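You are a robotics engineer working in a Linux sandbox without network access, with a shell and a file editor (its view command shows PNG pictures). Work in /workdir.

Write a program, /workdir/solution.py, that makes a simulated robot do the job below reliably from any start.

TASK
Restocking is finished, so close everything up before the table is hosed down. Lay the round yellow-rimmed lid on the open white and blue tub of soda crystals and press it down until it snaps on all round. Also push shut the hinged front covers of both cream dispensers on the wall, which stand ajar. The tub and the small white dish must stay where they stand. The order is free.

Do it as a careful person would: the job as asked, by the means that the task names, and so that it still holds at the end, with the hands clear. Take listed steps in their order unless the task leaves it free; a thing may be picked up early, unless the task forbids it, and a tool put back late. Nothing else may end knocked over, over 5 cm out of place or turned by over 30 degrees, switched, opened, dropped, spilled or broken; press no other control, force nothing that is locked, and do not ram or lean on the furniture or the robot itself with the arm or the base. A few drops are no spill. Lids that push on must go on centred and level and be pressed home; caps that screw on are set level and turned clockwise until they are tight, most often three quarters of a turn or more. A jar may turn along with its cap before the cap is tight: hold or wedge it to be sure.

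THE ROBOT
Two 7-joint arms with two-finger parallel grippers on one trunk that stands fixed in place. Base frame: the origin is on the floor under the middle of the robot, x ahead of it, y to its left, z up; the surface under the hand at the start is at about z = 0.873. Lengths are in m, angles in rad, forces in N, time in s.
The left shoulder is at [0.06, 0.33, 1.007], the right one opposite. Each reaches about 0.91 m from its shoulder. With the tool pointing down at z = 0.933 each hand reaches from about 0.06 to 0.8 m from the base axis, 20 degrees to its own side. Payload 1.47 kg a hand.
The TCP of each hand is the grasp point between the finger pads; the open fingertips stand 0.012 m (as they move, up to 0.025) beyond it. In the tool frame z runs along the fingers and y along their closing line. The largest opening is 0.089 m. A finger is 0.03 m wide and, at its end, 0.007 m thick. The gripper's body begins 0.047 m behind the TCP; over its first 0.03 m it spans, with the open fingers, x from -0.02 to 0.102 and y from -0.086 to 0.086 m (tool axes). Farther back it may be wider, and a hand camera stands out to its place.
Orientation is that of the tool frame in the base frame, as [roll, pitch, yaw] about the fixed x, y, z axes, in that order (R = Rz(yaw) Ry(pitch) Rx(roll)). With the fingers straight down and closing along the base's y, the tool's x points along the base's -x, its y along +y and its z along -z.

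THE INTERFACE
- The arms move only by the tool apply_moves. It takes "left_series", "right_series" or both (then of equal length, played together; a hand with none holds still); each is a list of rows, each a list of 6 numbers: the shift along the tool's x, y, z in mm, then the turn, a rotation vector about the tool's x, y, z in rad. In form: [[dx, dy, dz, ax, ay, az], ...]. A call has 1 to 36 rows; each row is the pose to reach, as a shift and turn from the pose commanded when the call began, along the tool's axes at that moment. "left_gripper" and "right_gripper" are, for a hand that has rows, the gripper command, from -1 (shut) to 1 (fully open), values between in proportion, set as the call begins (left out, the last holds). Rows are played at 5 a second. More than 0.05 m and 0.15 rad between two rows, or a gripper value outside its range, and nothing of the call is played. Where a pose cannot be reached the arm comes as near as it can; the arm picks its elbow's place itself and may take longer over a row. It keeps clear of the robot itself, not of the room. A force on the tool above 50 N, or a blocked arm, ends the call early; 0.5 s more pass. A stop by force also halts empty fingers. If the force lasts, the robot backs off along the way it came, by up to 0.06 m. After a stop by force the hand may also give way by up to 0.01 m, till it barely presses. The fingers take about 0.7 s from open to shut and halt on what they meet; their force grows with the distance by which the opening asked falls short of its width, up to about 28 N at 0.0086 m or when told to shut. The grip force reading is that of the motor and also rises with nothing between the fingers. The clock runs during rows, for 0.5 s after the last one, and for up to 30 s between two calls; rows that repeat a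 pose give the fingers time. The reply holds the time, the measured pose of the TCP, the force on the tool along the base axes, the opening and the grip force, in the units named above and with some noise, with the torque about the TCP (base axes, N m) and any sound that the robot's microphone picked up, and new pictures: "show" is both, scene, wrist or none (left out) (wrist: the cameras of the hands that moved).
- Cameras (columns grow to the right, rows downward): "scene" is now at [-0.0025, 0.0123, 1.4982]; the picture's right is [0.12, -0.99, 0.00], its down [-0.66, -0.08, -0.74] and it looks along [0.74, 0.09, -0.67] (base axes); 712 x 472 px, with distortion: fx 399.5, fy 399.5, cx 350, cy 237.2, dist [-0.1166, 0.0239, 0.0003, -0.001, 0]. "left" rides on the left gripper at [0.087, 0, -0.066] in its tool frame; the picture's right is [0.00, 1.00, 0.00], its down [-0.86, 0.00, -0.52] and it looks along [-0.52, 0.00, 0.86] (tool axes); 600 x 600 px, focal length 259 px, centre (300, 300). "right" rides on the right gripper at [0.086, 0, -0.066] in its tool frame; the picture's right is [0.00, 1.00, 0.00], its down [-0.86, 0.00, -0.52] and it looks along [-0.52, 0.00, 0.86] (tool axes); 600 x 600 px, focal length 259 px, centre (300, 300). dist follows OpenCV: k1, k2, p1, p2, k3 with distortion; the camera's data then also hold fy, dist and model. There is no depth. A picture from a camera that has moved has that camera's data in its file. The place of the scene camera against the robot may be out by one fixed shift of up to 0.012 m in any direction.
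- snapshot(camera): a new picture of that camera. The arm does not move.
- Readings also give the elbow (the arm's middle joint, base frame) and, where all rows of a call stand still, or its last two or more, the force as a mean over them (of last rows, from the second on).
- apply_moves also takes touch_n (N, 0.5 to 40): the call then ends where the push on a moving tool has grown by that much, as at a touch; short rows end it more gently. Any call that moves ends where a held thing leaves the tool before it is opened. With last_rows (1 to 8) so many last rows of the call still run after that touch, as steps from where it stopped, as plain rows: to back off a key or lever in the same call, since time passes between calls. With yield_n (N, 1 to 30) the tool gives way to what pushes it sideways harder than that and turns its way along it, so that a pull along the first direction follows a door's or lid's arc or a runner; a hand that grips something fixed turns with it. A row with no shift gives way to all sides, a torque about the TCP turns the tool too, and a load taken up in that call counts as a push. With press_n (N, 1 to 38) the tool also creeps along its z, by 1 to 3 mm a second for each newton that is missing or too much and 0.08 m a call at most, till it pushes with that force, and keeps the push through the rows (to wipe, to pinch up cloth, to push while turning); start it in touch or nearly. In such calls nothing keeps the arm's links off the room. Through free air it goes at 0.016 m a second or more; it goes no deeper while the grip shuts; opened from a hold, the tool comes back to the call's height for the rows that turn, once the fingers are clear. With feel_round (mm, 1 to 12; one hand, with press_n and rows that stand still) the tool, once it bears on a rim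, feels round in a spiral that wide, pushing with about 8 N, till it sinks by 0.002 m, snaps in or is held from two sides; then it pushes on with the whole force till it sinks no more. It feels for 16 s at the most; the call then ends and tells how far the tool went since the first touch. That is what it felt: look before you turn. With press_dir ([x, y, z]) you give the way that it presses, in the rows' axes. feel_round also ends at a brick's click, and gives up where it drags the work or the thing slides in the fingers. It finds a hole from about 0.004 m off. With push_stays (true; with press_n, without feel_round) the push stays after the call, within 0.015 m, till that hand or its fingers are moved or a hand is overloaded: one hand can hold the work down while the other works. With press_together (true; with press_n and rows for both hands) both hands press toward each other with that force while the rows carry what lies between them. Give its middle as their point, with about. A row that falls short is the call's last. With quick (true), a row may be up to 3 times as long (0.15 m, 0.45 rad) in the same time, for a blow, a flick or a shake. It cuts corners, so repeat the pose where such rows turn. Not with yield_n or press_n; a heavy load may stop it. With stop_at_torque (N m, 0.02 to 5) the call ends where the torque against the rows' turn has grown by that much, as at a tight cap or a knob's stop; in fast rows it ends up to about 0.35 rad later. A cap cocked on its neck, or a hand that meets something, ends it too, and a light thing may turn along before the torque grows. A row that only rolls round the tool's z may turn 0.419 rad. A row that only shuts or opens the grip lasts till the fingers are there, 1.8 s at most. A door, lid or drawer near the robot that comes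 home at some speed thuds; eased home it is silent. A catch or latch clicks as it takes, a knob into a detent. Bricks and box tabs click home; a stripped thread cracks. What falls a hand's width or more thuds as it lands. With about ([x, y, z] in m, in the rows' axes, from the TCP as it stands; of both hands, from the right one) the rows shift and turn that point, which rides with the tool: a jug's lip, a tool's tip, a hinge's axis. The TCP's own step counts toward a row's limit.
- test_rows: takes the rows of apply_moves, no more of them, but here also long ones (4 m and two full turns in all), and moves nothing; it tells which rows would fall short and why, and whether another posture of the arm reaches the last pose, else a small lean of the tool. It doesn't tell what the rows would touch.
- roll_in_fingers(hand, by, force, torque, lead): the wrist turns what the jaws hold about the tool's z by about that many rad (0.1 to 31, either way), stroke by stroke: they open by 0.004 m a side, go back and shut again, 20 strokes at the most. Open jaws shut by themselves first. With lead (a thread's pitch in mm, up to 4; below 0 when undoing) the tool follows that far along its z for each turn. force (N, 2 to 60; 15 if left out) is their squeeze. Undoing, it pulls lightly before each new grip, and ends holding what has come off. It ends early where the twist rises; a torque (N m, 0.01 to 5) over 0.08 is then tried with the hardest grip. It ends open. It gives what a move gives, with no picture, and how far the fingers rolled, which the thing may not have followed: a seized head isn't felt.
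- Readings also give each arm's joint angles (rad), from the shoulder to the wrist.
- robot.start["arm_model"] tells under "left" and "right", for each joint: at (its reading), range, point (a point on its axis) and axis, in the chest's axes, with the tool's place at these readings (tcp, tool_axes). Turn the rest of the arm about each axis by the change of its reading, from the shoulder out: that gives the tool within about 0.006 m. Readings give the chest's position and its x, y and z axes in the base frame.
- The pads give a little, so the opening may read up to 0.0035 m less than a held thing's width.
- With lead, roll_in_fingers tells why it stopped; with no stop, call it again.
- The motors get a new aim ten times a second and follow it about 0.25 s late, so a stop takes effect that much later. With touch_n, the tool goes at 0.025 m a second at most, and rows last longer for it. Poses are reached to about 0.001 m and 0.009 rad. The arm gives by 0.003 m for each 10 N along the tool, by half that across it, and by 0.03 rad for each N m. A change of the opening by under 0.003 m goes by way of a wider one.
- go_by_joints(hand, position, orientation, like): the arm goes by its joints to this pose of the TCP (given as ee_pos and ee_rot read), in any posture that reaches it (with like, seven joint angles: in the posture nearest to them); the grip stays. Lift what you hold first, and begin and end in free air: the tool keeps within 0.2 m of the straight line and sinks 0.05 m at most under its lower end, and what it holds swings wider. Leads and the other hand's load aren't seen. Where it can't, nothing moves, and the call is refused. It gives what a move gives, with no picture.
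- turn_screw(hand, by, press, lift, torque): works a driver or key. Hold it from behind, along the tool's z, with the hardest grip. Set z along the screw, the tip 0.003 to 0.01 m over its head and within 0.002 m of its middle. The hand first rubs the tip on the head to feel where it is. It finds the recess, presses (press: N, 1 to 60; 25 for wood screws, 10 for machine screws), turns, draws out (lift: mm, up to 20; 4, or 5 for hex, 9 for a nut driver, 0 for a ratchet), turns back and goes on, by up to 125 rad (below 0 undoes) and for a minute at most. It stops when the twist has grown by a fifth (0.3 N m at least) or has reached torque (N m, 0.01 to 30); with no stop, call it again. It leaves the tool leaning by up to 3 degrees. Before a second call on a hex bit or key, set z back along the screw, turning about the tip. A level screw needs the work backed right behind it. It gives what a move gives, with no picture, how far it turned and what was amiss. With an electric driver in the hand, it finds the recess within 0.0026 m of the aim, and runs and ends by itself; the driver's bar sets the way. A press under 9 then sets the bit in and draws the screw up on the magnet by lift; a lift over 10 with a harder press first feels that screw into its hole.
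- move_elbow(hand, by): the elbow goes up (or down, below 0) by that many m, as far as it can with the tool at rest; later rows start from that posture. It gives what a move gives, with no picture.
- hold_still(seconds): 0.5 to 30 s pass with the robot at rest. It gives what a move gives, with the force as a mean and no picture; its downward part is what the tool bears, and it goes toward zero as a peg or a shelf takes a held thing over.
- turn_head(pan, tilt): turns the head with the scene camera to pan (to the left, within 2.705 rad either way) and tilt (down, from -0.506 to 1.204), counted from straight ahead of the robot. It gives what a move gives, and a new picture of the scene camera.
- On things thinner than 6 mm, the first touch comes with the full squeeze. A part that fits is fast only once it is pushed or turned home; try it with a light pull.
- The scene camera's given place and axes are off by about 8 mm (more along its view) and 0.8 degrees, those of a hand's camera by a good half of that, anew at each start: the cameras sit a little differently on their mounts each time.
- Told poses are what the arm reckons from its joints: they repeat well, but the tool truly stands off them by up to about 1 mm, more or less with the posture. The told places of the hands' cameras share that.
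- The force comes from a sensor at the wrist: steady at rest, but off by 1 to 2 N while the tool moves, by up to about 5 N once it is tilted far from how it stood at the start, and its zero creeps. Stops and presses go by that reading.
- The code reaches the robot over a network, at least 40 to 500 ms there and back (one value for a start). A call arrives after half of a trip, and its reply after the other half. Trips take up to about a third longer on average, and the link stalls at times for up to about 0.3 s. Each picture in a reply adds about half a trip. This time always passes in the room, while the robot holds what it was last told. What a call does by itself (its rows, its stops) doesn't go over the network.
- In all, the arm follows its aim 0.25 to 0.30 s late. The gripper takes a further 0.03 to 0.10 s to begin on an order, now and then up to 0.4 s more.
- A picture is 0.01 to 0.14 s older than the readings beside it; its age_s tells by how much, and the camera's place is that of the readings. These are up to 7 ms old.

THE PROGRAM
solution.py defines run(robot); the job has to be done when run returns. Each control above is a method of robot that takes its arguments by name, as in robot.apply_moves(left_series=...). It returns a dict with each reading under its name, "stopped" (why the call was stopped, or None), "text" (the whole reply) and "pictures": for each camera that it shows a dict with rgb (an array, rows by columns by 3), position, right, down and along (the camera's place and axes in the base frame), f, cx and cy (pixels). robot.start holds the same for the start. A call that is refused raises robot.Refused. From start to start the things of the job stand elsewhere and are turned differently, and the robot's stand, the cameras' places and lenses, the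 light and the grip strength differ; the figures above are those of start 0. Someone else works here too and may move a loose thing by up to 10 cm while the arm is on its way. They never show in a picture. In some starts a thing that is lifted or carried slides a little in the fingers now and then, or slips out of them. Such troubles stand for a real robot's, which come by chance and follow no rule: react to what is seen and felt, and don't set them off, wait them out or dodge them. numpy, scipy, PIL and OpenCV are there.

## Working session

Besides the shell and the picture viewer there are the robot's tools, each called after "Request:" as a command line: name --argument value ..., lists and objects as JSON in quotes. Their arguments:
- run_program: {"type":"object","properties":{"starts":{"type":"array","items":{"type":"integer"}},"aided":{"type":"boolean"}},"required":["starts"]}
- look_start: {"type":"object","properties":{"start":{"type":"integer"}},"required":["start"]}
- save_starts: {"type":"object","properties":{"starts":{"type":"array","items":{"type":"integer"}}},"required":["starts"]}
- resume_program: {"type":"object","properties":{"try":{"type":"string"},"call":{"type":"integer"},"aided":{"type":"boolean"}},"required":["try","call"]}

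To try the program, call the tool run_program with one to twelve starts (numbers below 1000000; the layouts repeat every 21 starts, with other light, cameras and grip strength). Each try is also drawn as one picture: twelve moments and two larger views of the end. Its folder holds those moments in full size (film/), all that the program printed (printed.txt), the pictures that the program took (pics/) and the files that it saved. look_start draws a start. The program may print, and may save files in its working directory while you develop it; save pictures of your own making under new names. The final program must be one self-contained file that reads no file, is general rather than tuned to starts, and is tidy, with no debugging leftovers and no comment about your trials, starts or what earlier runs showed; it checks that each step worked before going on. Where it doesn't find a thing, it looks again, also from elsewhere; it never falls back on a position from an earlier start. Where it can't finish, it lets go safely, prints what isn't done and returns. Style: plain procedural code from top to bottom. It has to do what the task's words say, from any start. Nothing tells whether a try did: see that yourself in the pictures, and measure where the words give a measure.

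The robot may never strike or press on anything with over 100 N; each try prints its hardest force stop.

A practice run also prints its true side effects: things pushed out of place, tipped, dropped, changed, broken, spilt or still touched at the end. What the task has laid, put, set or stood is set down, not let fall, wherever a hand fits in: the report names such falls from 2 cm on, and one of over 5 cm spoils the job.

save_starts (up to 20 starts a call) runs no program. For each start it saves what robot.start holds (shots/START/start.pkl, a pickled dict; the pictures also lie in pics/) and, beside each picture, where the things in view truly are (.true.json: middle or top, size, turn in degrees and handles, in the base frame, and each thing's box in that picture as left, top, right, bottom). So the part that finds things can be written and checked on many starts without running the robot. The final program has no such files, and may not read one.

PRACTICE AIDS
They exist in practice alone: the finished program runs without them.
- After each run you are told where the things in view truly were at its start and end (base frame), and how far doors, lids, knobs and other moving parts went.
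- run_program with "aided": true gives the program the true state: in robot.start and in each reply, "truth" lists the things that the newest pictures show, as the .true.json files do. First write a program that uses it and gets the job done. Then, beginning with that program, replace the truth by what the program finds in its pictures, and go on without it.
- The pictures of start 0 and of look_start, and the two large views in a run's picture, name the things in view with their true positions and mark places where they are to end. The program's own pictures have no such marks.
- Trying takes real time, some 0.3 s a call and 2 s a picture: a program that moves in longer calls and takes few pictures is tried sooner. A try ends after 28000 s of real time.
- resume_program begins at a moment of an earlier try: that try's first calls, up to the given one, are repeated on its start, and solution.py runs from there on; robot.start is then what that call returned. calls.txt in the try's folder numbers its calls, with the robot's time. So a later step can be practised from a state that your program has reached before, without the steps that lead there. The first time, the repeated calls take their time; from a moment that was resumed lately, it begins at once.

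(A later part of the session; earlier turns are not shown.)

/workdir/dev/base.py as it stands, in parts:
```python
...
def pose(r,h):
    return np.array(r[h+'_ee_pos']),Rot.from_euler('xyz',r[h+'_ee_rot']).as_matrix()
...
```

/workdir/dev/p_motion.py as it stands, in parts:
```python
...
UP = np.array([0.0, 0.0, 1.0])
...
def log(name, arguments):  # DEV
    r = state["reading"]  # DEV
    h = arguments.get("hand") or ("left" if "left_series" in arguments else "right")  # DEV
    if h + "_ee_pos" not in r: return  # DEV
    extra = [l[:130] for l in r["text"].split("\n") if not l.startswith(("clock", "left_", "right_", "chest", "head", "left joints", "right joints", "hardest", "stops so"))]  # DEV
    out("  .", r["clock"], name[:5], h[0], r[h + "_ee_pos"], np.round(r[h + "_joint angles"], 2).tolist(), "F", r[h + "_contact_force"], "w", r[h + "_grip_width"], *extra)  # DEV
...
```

View /workdir/dev/a.png

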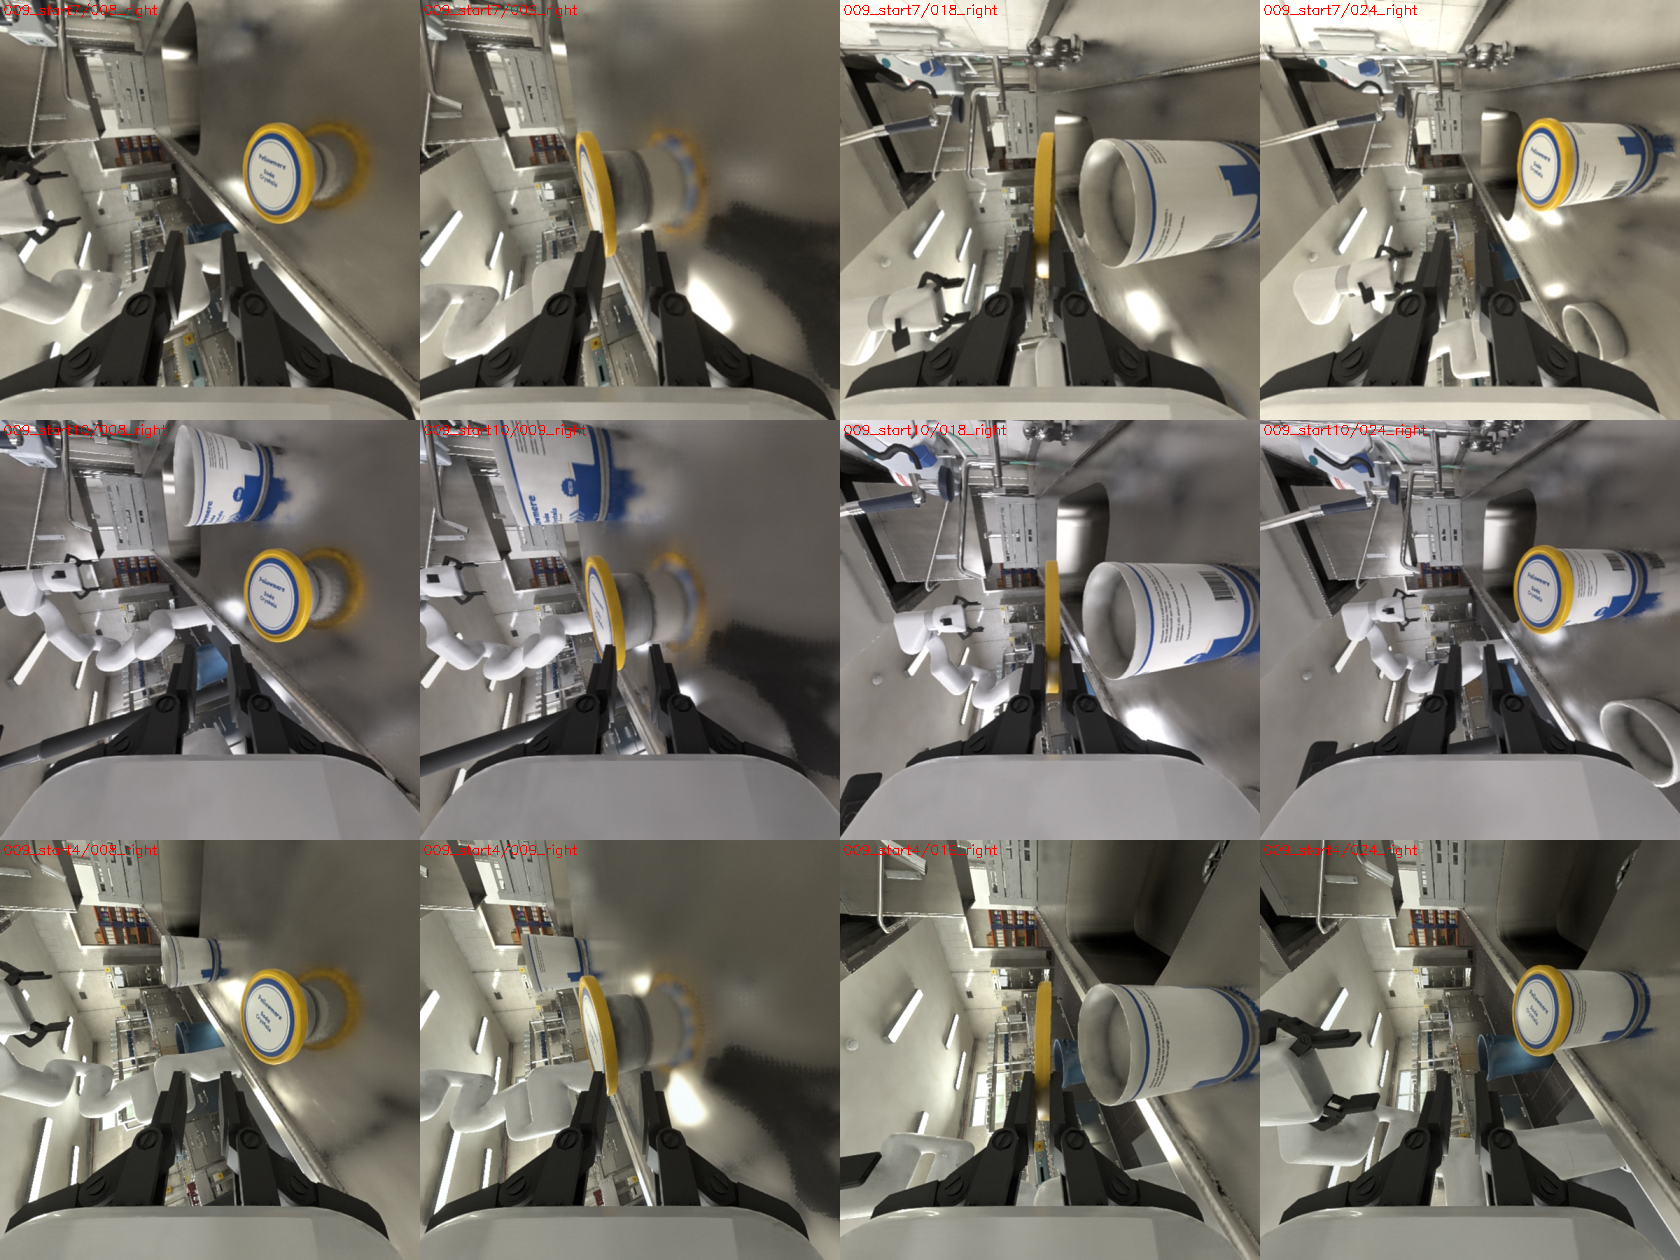

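```bash
cd /workdir; cat > dev/p_vision.py <<'E'


def make_view(picture, mount=np.zeros(6)):
    """A picture's colour channels and camera; mount is the camera's shift and turn off its told place."""
    red, green, blue = np.moveaxis(cv2.GaussianBlur(picture["rgb"].astype(np.float32), (0, 0), 0.7), 2, 0)
    total = red + green + blue + 40
    channels = {"yellow": (np.minimum(red, green) - blue) / total, "blue": (blue - red) / total,
                "green": (green - np.maximum(red, blue)) / total, "light": 0.35 * np.log(total)}
    axes = np.column_stack([picture["right"], picture["down"], picture["along"]])
    return {"channels": channels, "told": (np.array(picture["position"]), axes), "mount": np.array(mount),
            "focal": np.array([picture["f"], picture.get("fy", picture["f"])]),
            "centre": np.array([picture["cx"], picture["cy"]]) - 0.5, "dist": np.array(picture.get("dist", np.zeros(5)))}


def camera_pose(view):
    place, axes = view["told"]
    return place + axes @ view["mount"][:3], axes @ Rotation.from_rotvec(view["mount"][3:]).as_matrix()


def project(view, points):
    """Pixels of base-frame points; far off the picture for those beside or behind the camera."""
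    place, axes = camera_pose(view)
    local = (points - place) @ axes
    depth = np.maximum(local[..., 2], 1e-4)
    x, y = np.clip(local[..., 0] / depth, -3, 3), np.clip(local[..., 1] / depth, -3, 3)
    k1, k2, p1, p2, k3 = view["dist"]
    r2 = np.minimum(x * x + y * y, 2.0)
    gain = 1 + r2 * (k1 + r2 * (k2 + r2 * k3))
    bent = [x * gain + 2 * p1 * x * y + p2 * (r2 + 2 * x * x), y * gain + p1 * (r2 + 2 * y * y) + 2 * p2 * x * y]
    return np.stack(bent, axis=-1) * view["focal"] + view["centre"]


def rays(view, pixels):
    flat = ((np.reshape(pixels, (-1, 1, 2)) - view["centre"]) / view["focal"]).astype(float)
    flat = cv2.undistortPoints(flat, np.eye(3), view["dist"])[:, 0]
    return np.column_stack([flat, np.ones(len(flat))]) @ camera_pose(view)[1].T


def sample(view, channel, pixels):
    return map_coordinates(view["channels"][channel], [pixels[..., 1], pixels[..., 0]], order=1, cval=np.nan)


def placed(pose, points):
    """Points of a thing in the base frame; its pose is a place and a rotation vector."""
    return Rotation.from_rotvec(pose[3:6]).apply(points) + pose[:3]
E
cat > dev/ld.py <<'E'
import sys,json,glob,re,pickle,os
import numpy as np, cv2
np.set_printoptions(precision=4,suppress=True,linewidth=200)
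def load(f):
    p=json.load(open(f[:-4]+'.json'));p['rgb']=cv2.imread(f)[:,:,::-1];return p
def pics(run,cam): return sorted(glob.glob(f'/workdir/runs/{run}/pics/*_{cam}.png'))
E
cat > dev/t3.py <<'E'
exec(open('dev/ld.py').read());exec(open('dev/p_motion.py').read());exec(open('dev/p_vision.py').read())
def warp(v,pic,P):
    px=project(v,P).astype(np.float32);return cv2.remap(np.ascontiguousarray(pic['rgb'][:,:,::-1]),px[...,0],px[...,1],cv2.INTER_CUBIC)
# closed covers on the plane x=0.856
pic=load(pics('008_start0','left')[5]);v=make_view(pic)
Y,Z=np.meshgrid(np.arange(0.47,0.23,-0.0003),np.arange(1.39,1.15,-0.0003))
a=warp(v,pic,np.stack([Y*0+0.8565,Y,Z],-1))
for y in np.arange(0.24,0.47,0.02): i=int((0.47-y)/0.0003);cv2.line(a,(i,0),(i,12),(0,0,255));cv2.putText(a,f'{y:.2f}',(i-14,24),0,0.4,(0,0,255))
for z in np.arange(1.16,1.39,0.02): i=int((1.39-z)/0.0003);cv2.line(a,(0,i),(12,i),(0,0,255));cv2.putText(a,f'{z:.2f}',(14,i+4),0,0.4,(0,0,255))
# tub unwrapped
outs=[]
for s,c in((7,(0.613,0.253)),(10,(0.503,-0.104)),(4,(0.329,0.446))):
    pic=load(pics(f'009_start{s}','right')[5]);v=make_view(pic);e=camera_pose(v)[0]-[*c,0]
    A,Z=np.meshgrid(np.arctan2(e[1],e[0])+np.linspace(-1.3,1.3,600),np.arange(0.99,0.8705,-0.00045))
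    r=0.055-(0.98-Z)*0.1
    b=warp(v,pic,np.stack([c[0]+r*np.cos(A),c[1]+r*np.sin(A),Z],-1))
    for z in np.arange(0.88,0.99,0.02): i=int((0.99-z)/0.00045);cv2.line(b,(0,i),(12,i),(0,0,255));cv2.putText(b,f'{z:.2f}',(14,i+4),0,0.4,(0,0,255))
    outs.append(b)
b=np.vstack(outs);H=min(len(a),len(b))
cv2.imwrite('dev/a.png',np.hstack([a[:H],b[:H]]))
pic=load(pics('003_start0','left')[1]);v=make_view(pic)
for d in([1,0,0],[0,1,0]):
    r=np.arange(-0.07,0.07,0.0002);P=np.array([0.37,0.15,0.918])+r[:,None]*d
    for ch in('yellow','blue'):
        g=np.gradient(sample(v,ch,project(v,P)));g=np.convolve(g,np.ones(5),'same');k=[i for i in range(3,len(g)-3) if abs(g[i])>0.035 and abs(g[i])==abs(g[i-3:i+4]).max()]
        print(d,ch,[(round(r[i],4),round(g[i],2)) for i in k])
E
python3 dev/t3.py | sed 's/np.float[0-9]*//g'
```

```text
[1, 0, 0] yellow [((-0.0682), (0.05)), ((-0.0646), (0.05)), ((-0.0554), (-0.28)), ((-0.0496), (0.21)), ((-0.0466), (-0.04)), ((-0.0452), (0.04)), ((-0.0126), (-0.09)), ((-0.0084), (0.08)), ((-0.003), (-0.04)), ((-0.0004), (0.04)), ((0.0126), (-0.09)), ((0.0148), (0.08)), ((0.0404), (-0.11)), ((0.0454), (0.15)), ((0.0564), (-0.06))]
[1, 0, 0] blue [((-0.0682), (-0.06)), ((-0.0672), (0.05)), ((-0.0646), (-0.07)), ((-0.0556), (0.32)), ((-0.0496), (-0.21)), ((-0.0466), (0.04)), ((-0.0452), (-0.04)), ((-0.0126), (0.09)), ((-0.0084), (-0.08)), ((-0.003), (0.04)), ((-0.0004), (-0.04)), ((0.0126), (0.09)), ((0.0148), (-0.08)), ((0.0404), (0.11)), ((0.0456), (-0.17)), ((0.0564), (0.08))]
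[0, 1, 0] yellow [((-0.0612), (0.09)), ((-0.0508), (-0.2)), ((-0.045), (0.14)), ((-0.0106), (-0.05)), ((-0.005), (-0.09)), ((-0.0036), (0.05)), ((-0.002), (0.04)), ((0.0006), (-0.05)), ((0.0036), (0.05)), ((0.0062), (-0.04)), ((0.0092), (0.08)), ((0.0442), (-0.14)), ((0.05), (0.21)), ((0.0606), (-0.09))]
[0, 1, 0] blue [((-0.0612), (-0.11)), ((-0.051), (0.24)), ((-0.045), (-0.14)), ((-0.0106), (0.05)), ((-0.005), (0.09)), ((-0.0036), (-0.05)), ((-0.002), (-0.04)), ((0.0006), (0.05)), ((0.0036), (-0.05)), ((0.0062), (0.04)), ((0.0092), (-0.08)), ((0.0442), (0.14)), ((0.0502), (-0.25)), ((0.0606), (0.12))]
```

View /workdir/dev/a.png

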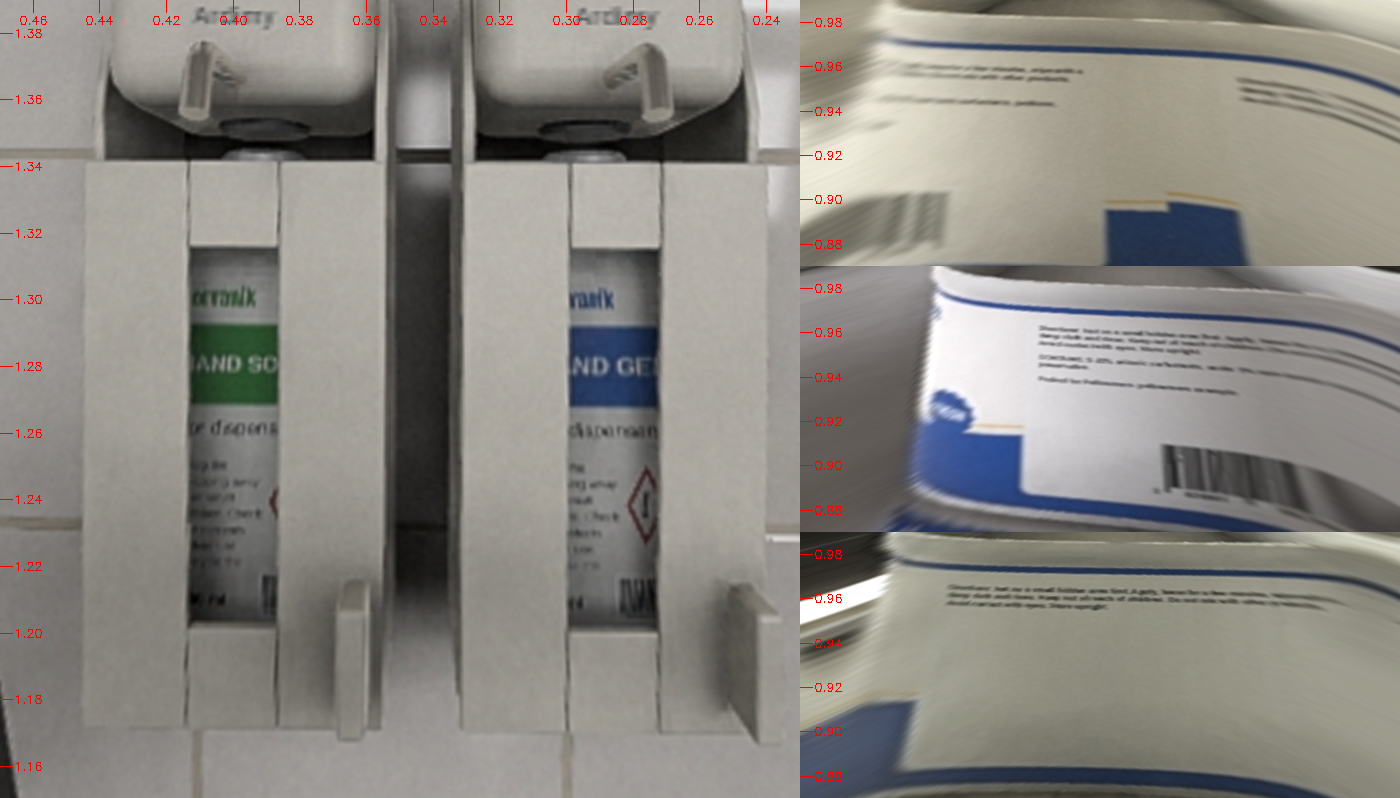

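```bash
cd /workdir; python3 - <<'E'
s=open('dev/p_vision.py').read()
s=s.replace('''    total = red + green + blue + 40
    channels = {"yellow": (np.minimum(red, green) - blue) / total, "blue": (blue - red) / total,
                "green": (green - np.maximum(red, blue)) / total, "light": 0.35 * np.log(total)}
''','''    total = cv2.GaussianBlur(red + green + blue, (0, 0), 5) + 60
    channels = {"yellow": (np.minimum(red, green) - blue) / total, "blue": (blue - red) / total,
                "green": (green - np.maximum(red, blue)) / total, "light": 0.6 * (red + green + blue) / total}
''')
s+='''

def circle(radius, height, angles):
    """Points on a level circle, with the directions along it and away from its axis."""
    outward = np.column_stack([np.cos(angles), np.sin(angles), np.zeros(len(angles))])
    return radius * outward + height * UP, np.cross(UP, outward), outward


def flanks(eye, lower, upper, count):
    """The two side lines of a cone between two (radius, height) rings as the eye sees them, as edge samples."""
    slope = (upper[0] - lower[0]) / (upper[1] - lower[1])
    half = np.arccos(np.clip((lower[0] + slope * (eye[2] - lower[1])) / np.hypot(*eye[:2]), -1, 1))
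    if not 0.3 < half < 2:
        return np.zeros((3, 0, 3))
    angles = np.repeat(np.arctan2(eye[1], eye[0]) + np.array([-half, half]), count)
    share = np.tile(np.linspace(0, 1, count), 2)[:, None]
    (bottom, _, outward), (top, _, _) = circle(*lower, angles), circle(*upper, angles)
    return bottom + share * (top - bottom), top - bottom, -outward


def lid_outline(eye):
    """Edge samples about the middle of the lid: points, direction along, side on which the channel is higher, channel, signed."""
    angles, half = np.linspace(0, 2 * np.pi, 72, endpoint=False), LID_HEIGHT / 2
    edges = [(*flanks(eye, (LID_RADIUS, -0.003), (LID_RADIUS, 0.002), 5), "yellow", True)]
    for side in (1, -1):
        points, along, outward = circle(LID_RADIUS, side * half, angles)
        shown = (outward @ eye > LID_RADIUS) != (side * eye[2] > half)
        edges.append((points[shown], along[shown], -(outward + side * UP)[shown], "yellow", True))
    if eye[2] > 0.2 * np.linalg.norm(eye):
        for radius, side in zip(LID_RING, (1, -1)):
            points, along, outward = circle(radius, LID_FACE, angles)
            edges.append((points, along, side * outward, "blue", True))
    return edges


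def tub_radius(height):
    return TUB_RADIUS + TUB_TAPER * height


def tub_outline(eye, lidded=False):
    """Edge samples about the middle of the tub's rim."""
    angles = np.linspace(0, 2 * np.pi, 90, endpoint=False)
    edges = [(*flanks(eye, (tub_radius(-0.085), -0.085), (tub_radius(-0.018), -0.018), 14), "light", False)]
    if not lidded:
        edges.append((*circle(TUB_RADIUS, 0, angles), "light", False))
    for height, side in TUB_STRIPES[2 * lidded:]:
        points, along, outward = circle(tub_radius(height), height, angles)
        sight = eye - points
        shown = np.sum((outward - TUB_TAPER * UP) * sight, axis=1) > 0.2 * np.linalg.norm(sight, axis=1)
        edges.append((points[shown], along[shown], np.tile(side * UP, (shown.sum(), 1)), "blue", True))
    return edges


def find_edges(view, outline, pose, span):
    """Searches across each edge sample; gives points, normals and pixels of those found, and how many were in view."""
    eye = Rotation.from_rotvec(pose[3:]).inv().apply(camera_pose(view)[0] - pose[:3])
    offsets = np.arange(-span - 0.5, span + 0.6, 0.5)
    found, in_view = [(np.zeros((0, 3)), np.zeros((0, 2)), np.zeros((0, 2)))], 0
    for points, along, rising, channel, signed in outline(eye):
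        if len(points) == 0:
            continue
        pixels = project(view, placed(pose, points))
        tangent = project(view, placed(pose, points + 1e-4 * along)) - pixels
        tangent /= np.linalg.norm(tangent, axis=1, keepdims=True) + 1e-12
        normal = tangent[:, ::-1] * [1, -1]
        normal *= np.sign(np.sum(normal * (project(view, placed(pose, points + 1e-4 * rising)) - pixels), axis=1))[:, None]
        across = pixels[:, None] + offsets[:, None] * normal[:, None]
        slope = np.mean([sample(view, channel, across + k * tangent[:, None] + 0.5 * normal[:, None])
                         - sample(view, channel, across + k * tangent[:, None] - 0.5 * normal[:, None]) for k in (-1, 0, 1)], axis=0)
        visible = np.isfinite(slope).all(axis=1)
        slope = np.nan_to_num(slope if signed else np.abs(slope))
        middle = slope[:, 1:-1]
        peaks = (middle >= slope[:, :-2]) & (middle > slope[:, 2:]) & (middle > 0.008)
        best = np.argmax(peaks * middle / (1 + (offsets[1:-1] / span) ** 2), axis=1) + 1
        before, at, after = (slope[np.arange(len(best)), best + k] for k in (-1, 0, 1))
        shift = offsets[best] + 0.25 * (after - before) / np.maximum(2 * at - before - after, 1e-9)
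        keep = visible & peaks.any(axis=1)
        found.append((points[keep], normal[keep], (pixels + shift[:, None] * normal)[keep]))
        in_view += visible.sum()
    return *(np.vstack(part) for part in zip(*found)), in_view


def fit(views, outline, pose, spread, spans, calibrate=False):
    """Fits a thing's pose to its edges, and if asked the camera's mount; gives the pose and the least share matched in a view."""
    prior, scale = np.r_[pose, np.zeros(6)], np.r_[spread, [0.004] * 3, [0.008] * 3]
    count = 12 if calibrate else 6
    values = np.r_[pose, views[0]["mount"]][:count]

    def misses(values):
        for view in views if calibrate else []:
            view["mount"] = values[6:]
        return [np.sum(normals * (project(view, placed(values, points)) - pixels), axis=1)
                for view, (points, normals, pixels, _) in zip(views, edges)]

    def residuals(values):
        miss = np.concatenate(misses(values))
        soft = 0.2 * span + 0.2
        return np.r_[np.sign(miss) * soft * np.sqrt(np.log1p((miss / soft) ** 2)), 2 * (values - prior[:count]) / scale[:count]]

    for span in spans:
        edges = [find_edges(view, outline, values[:6], span) for view in views]
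        values = least_squares(residuals, values, x_scale=scale[:count], max_nfev=12).x
    shares = [np.sum(np.abs(miss) < 0.8) / max(found[3], 40) for miss, found in zip(misses(values), edges)]
    return values[:6], min(shares)
'''
open('dev/p_vision.py','w').write(s)
open('dev/p_const.py','w').write('''LID_RADIUS, LID_HEIGHT = 0.059, 0.0095
LID_RING, LID_FACE = (0.0433, 0.049), 0.003
TUB_RADIUS, TUB_HEIGHT, TUB_TAPER = 0.055, 0.107, 0.1
TUB_STRIPES = ((-0.010, -1), (-0.013, 1), (-0.090, -1), (-0.098, 1))
''')
E
cat >> dev/ld.py <<'E'
for _f in('const','motion','vision'): exec(open(f'/workdir/dev/p_{_f}.py').read())
def draw(pic,view,items,crop=None,z=2):
    im=cv2.resize(np.ascontiguousarray(pic['rgb'][:,:,::-1]),None,fx=z,fy=z,interpolation=cv2.INTER_CUBIC);allp=[]
    for outline,pose in items:
        eye=Rotation.from_rotvec(pose[3:]).inv().apply(camera_pose(view)[0]-pose[:3])
        for e in outline(eye):
            if len(e[0]):
                for p in project(view,placed(pose,e[0])): cv2.circle(im,tuple(int(round(v)) for v in((p+0.5)*z-0.5)*8),8,(0,0,255),-1,cv2.LINE_AA,3);allp.append(p)
    if crop:
        a=np.array(allp)*z;c=((a.min(0)+a.max(0))/2).astype(int);r=int(np.ptp(a,axis=0).max()/2*1.15+10)
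        im=cv2.resize(cv2.getRectSubPix(im,(2*r,2*r),tuple(map(float,c))),(crop,crop),interpolation=cv2.INTER_AREA)
    return im
def grid(ims,cols,out='/workdir/dev/a.png'):
    ims=list(ims)
    while len(ims)%cols: ims.append(ims[0]*0)
    cv2.imwrite(out,np.vstack([np.hstack(ims[i:i+cols]) for i in range(0,len(ims),cols)]))
def true0(s):
    th={}
    for c in('scene','left','right'):
        for t in json.load(open(f'/workdir/shots/{s%21}/pics/000_{c}.true.json'))['things']: th[t['name']]=t
    pv=np.array(th['soap dispenser cover']['pivot'])
    return np.array([pv[0]-0.488,pv[1]-0.296,0.9137]),np.array(th['soda crystals tub']['centre'][:2]+[0.98]),pv
E
cat > dev/t4.py <<'E'
exec(open('dev/ld.py').read())
import time
ims=[];M={}
for s in range(2,14):
    lid,tub,_=true0(s);F=pics(f'009_start{s}','right');P=[load(f) for f in F];V=[make_view(p) for p in P]
    t=time.time()
    L=[fit([v],lid_outline,np.r_[lid,0,0,0],[0.01]*3+[0.02,0.02,1e-3],(12,8,4,2)) for v in V[1:3]]
    pose,q=fit(V[1:3],lid_outline,np.r_[lid,0,0,0],[1e-4]*3+[1e-3]*3,(12,8,4,2,2),True)
    m=V[1]['mount'];M[s]=m
    for v in V:v['mount']=m
    T=[fit([v],tub_outline,np.r_[tub,0,0,0],[0.01]*3+[1e-3]*3,(8,4,2,2)) for v in (V[1],V[5])]
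    print(s,[((p[:3]-lid)*1000).round(1).tolist()+[round(q,2)] for p,q in L],'cal',round(q,2),(m*1000).round(1),'tub',[((p[:3]-tub)*1000).round(1).tolist()+[round(q,2)] for p,q in T],round(time.time()-t,1))
    if s in(4,7,10): ims+=[draw(P[1],V[1],[(lid_outline,pose)],500,4),draw(P[2],V[2],[(lid_outline,pose)],500,4),draw(P[5],V[5],[(tub_outline,np.r_[tub,0,0,0])],500,3)]
grid(ims,3);pickle.dump(M,open('dev/M009.pkl','wb'))
E
python3 dev/t4.py | sed 's/np.float[0-9]*//g'
```

```text
2 [[-4.6, 2.8, -6.8, (0.95)], [-5.6, 2.8, -4.4, (0.85)]] cal 0.62 [ -0.7  -2.5  -5.7  -2.4 -15.2   2.5] tub [[0.3, -20.6, 6.0, (0.65)], [2.8, -4.6, 1.1, (0.51)]] 0.3
3 [[-0.5, -3.4, -8.1, (0.95)], [-0.1, -2.7, -5.9, (0.66)]] cal 0.54 [ -4.6  -0.2   0.3  -0.2 -13.8  -6.9] tub [[-1.8, -19.3, 6.0, (0.62)], [2.8, -4.7, 1.1, (0.54)]] 0.4
4 [[-1.6, 5.5, 1.1, (0.94)], [-1.1, 4.8, 3.8, (0.78)]] cal 0.46 [ 5.9  1.4 -2.3 -3.2 -6.8 -0.5] tub [[11.8, -22.7, 7.8, (0.74)], [4.6, -4.3, 2.5, (0.45)]] 0.4
5 [[-2.1, 4.8, -5.6, (0.89)], [-2.1, 4.2, -2.8, (0.79)]] cal 0.52 [  0.3   0.7  -4.8  -2.5 -10.1  -0.8] tub [[1.8, -18.6, 6.5, (0.61)], [2.0, -4.1, 1.3, (0.49)]] 0.5
6 [[7.2, -4.8, -0.2, (0.92)], [5.9, -3.9, 2.3, (0.82)]] cal 0.29 [  1.6   0.5   8.4  -4.7 -14.8  -0.5] tub [[3.9, -19.1, 6.9, (0.58)], [4.1, -3.8, 1.2, (0.54)]] 0.4
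7 [[6.8, -0.4, 3.0, (0.91)], [4.6, 0.8, 5.7, (0.76)]] cal 0.16 [ 3.1  3.3  3.7 -6.5 -3.8  5.7] tub [[0.0, 0.0, 0.0, (0.0)], [2.6, -5.2, 4.0, (0.53)]] 0.4
8 [[-2.3, 6.7, -1.0, (0.93)], [-2.4, 5.9, 1.1, (0.84)]] cal 0.62 [ 3.5  0.4 -5.1 -2.4 -4.2  1.8] tub [[0.0, 0.0, 0.0, (0.0)], [2.7, -4.9, 0.1, (0.55)]] 0.3
9 [[-3.5, 6.3, -5.0, (0.98)], [-2.8, 7.0, -2.9, (0.85)]] cal 0.56 [ 1.   1.3 -6.9  0.2 -8.2 -7.5] tub [[1.9, -23.2, 6.6, (0.69)], [1.7, -4.0, 1.9, (0.46)]] 0.4
10 [[0.1, 10.5, -6.8, (0.92)], [-0.2, 10.0, -4.6, (0.85)]] cal 0.63 [ 0.2  4.6 -8.7 -5.3 -6.4  1.4] tub [[-2.0, -15.0, 6.3, (0.54)], [2.9, -4.3, 1.0, (0.45)]] 0.4
11 [[-0.2, -0.5, 0.4, (0.98)], [-0.3, -0.5, 2.7, (0.78)]] cal 0.5 [ 3.2 -0.9  1.8 -1.2 -8.6 -2.8] tub [[0.3, -16.2, 4.9, (0.59)], [2.5, -4.7, 1.1, (0.47)]] 0.3
12 [[-1.9, 4.4, -4.0, (0.93)], [-2.2, 4.8, -1.6, (0.8)]] cal 0.51 [  2.2   1.4  -4.   -3.5 -12.3  -1.5] tub [[10.5, -18.5, 6.6, (0.71)], [3.3, -3.6, 1.6, (0.46)]] 0.3
13 [[-0.4, -0.1, 0.5, (0.86)], [-1.0, 0.3, 3.5, (0.78)]] cal 0.38 [  4.9  -1.4   1.5  -3.1 -13.5  -0.3] tub [[5.9, -17.3, 6.2, (0.63)], [3.5, -3.6, 1.3, (0.44)]] 0.4
```

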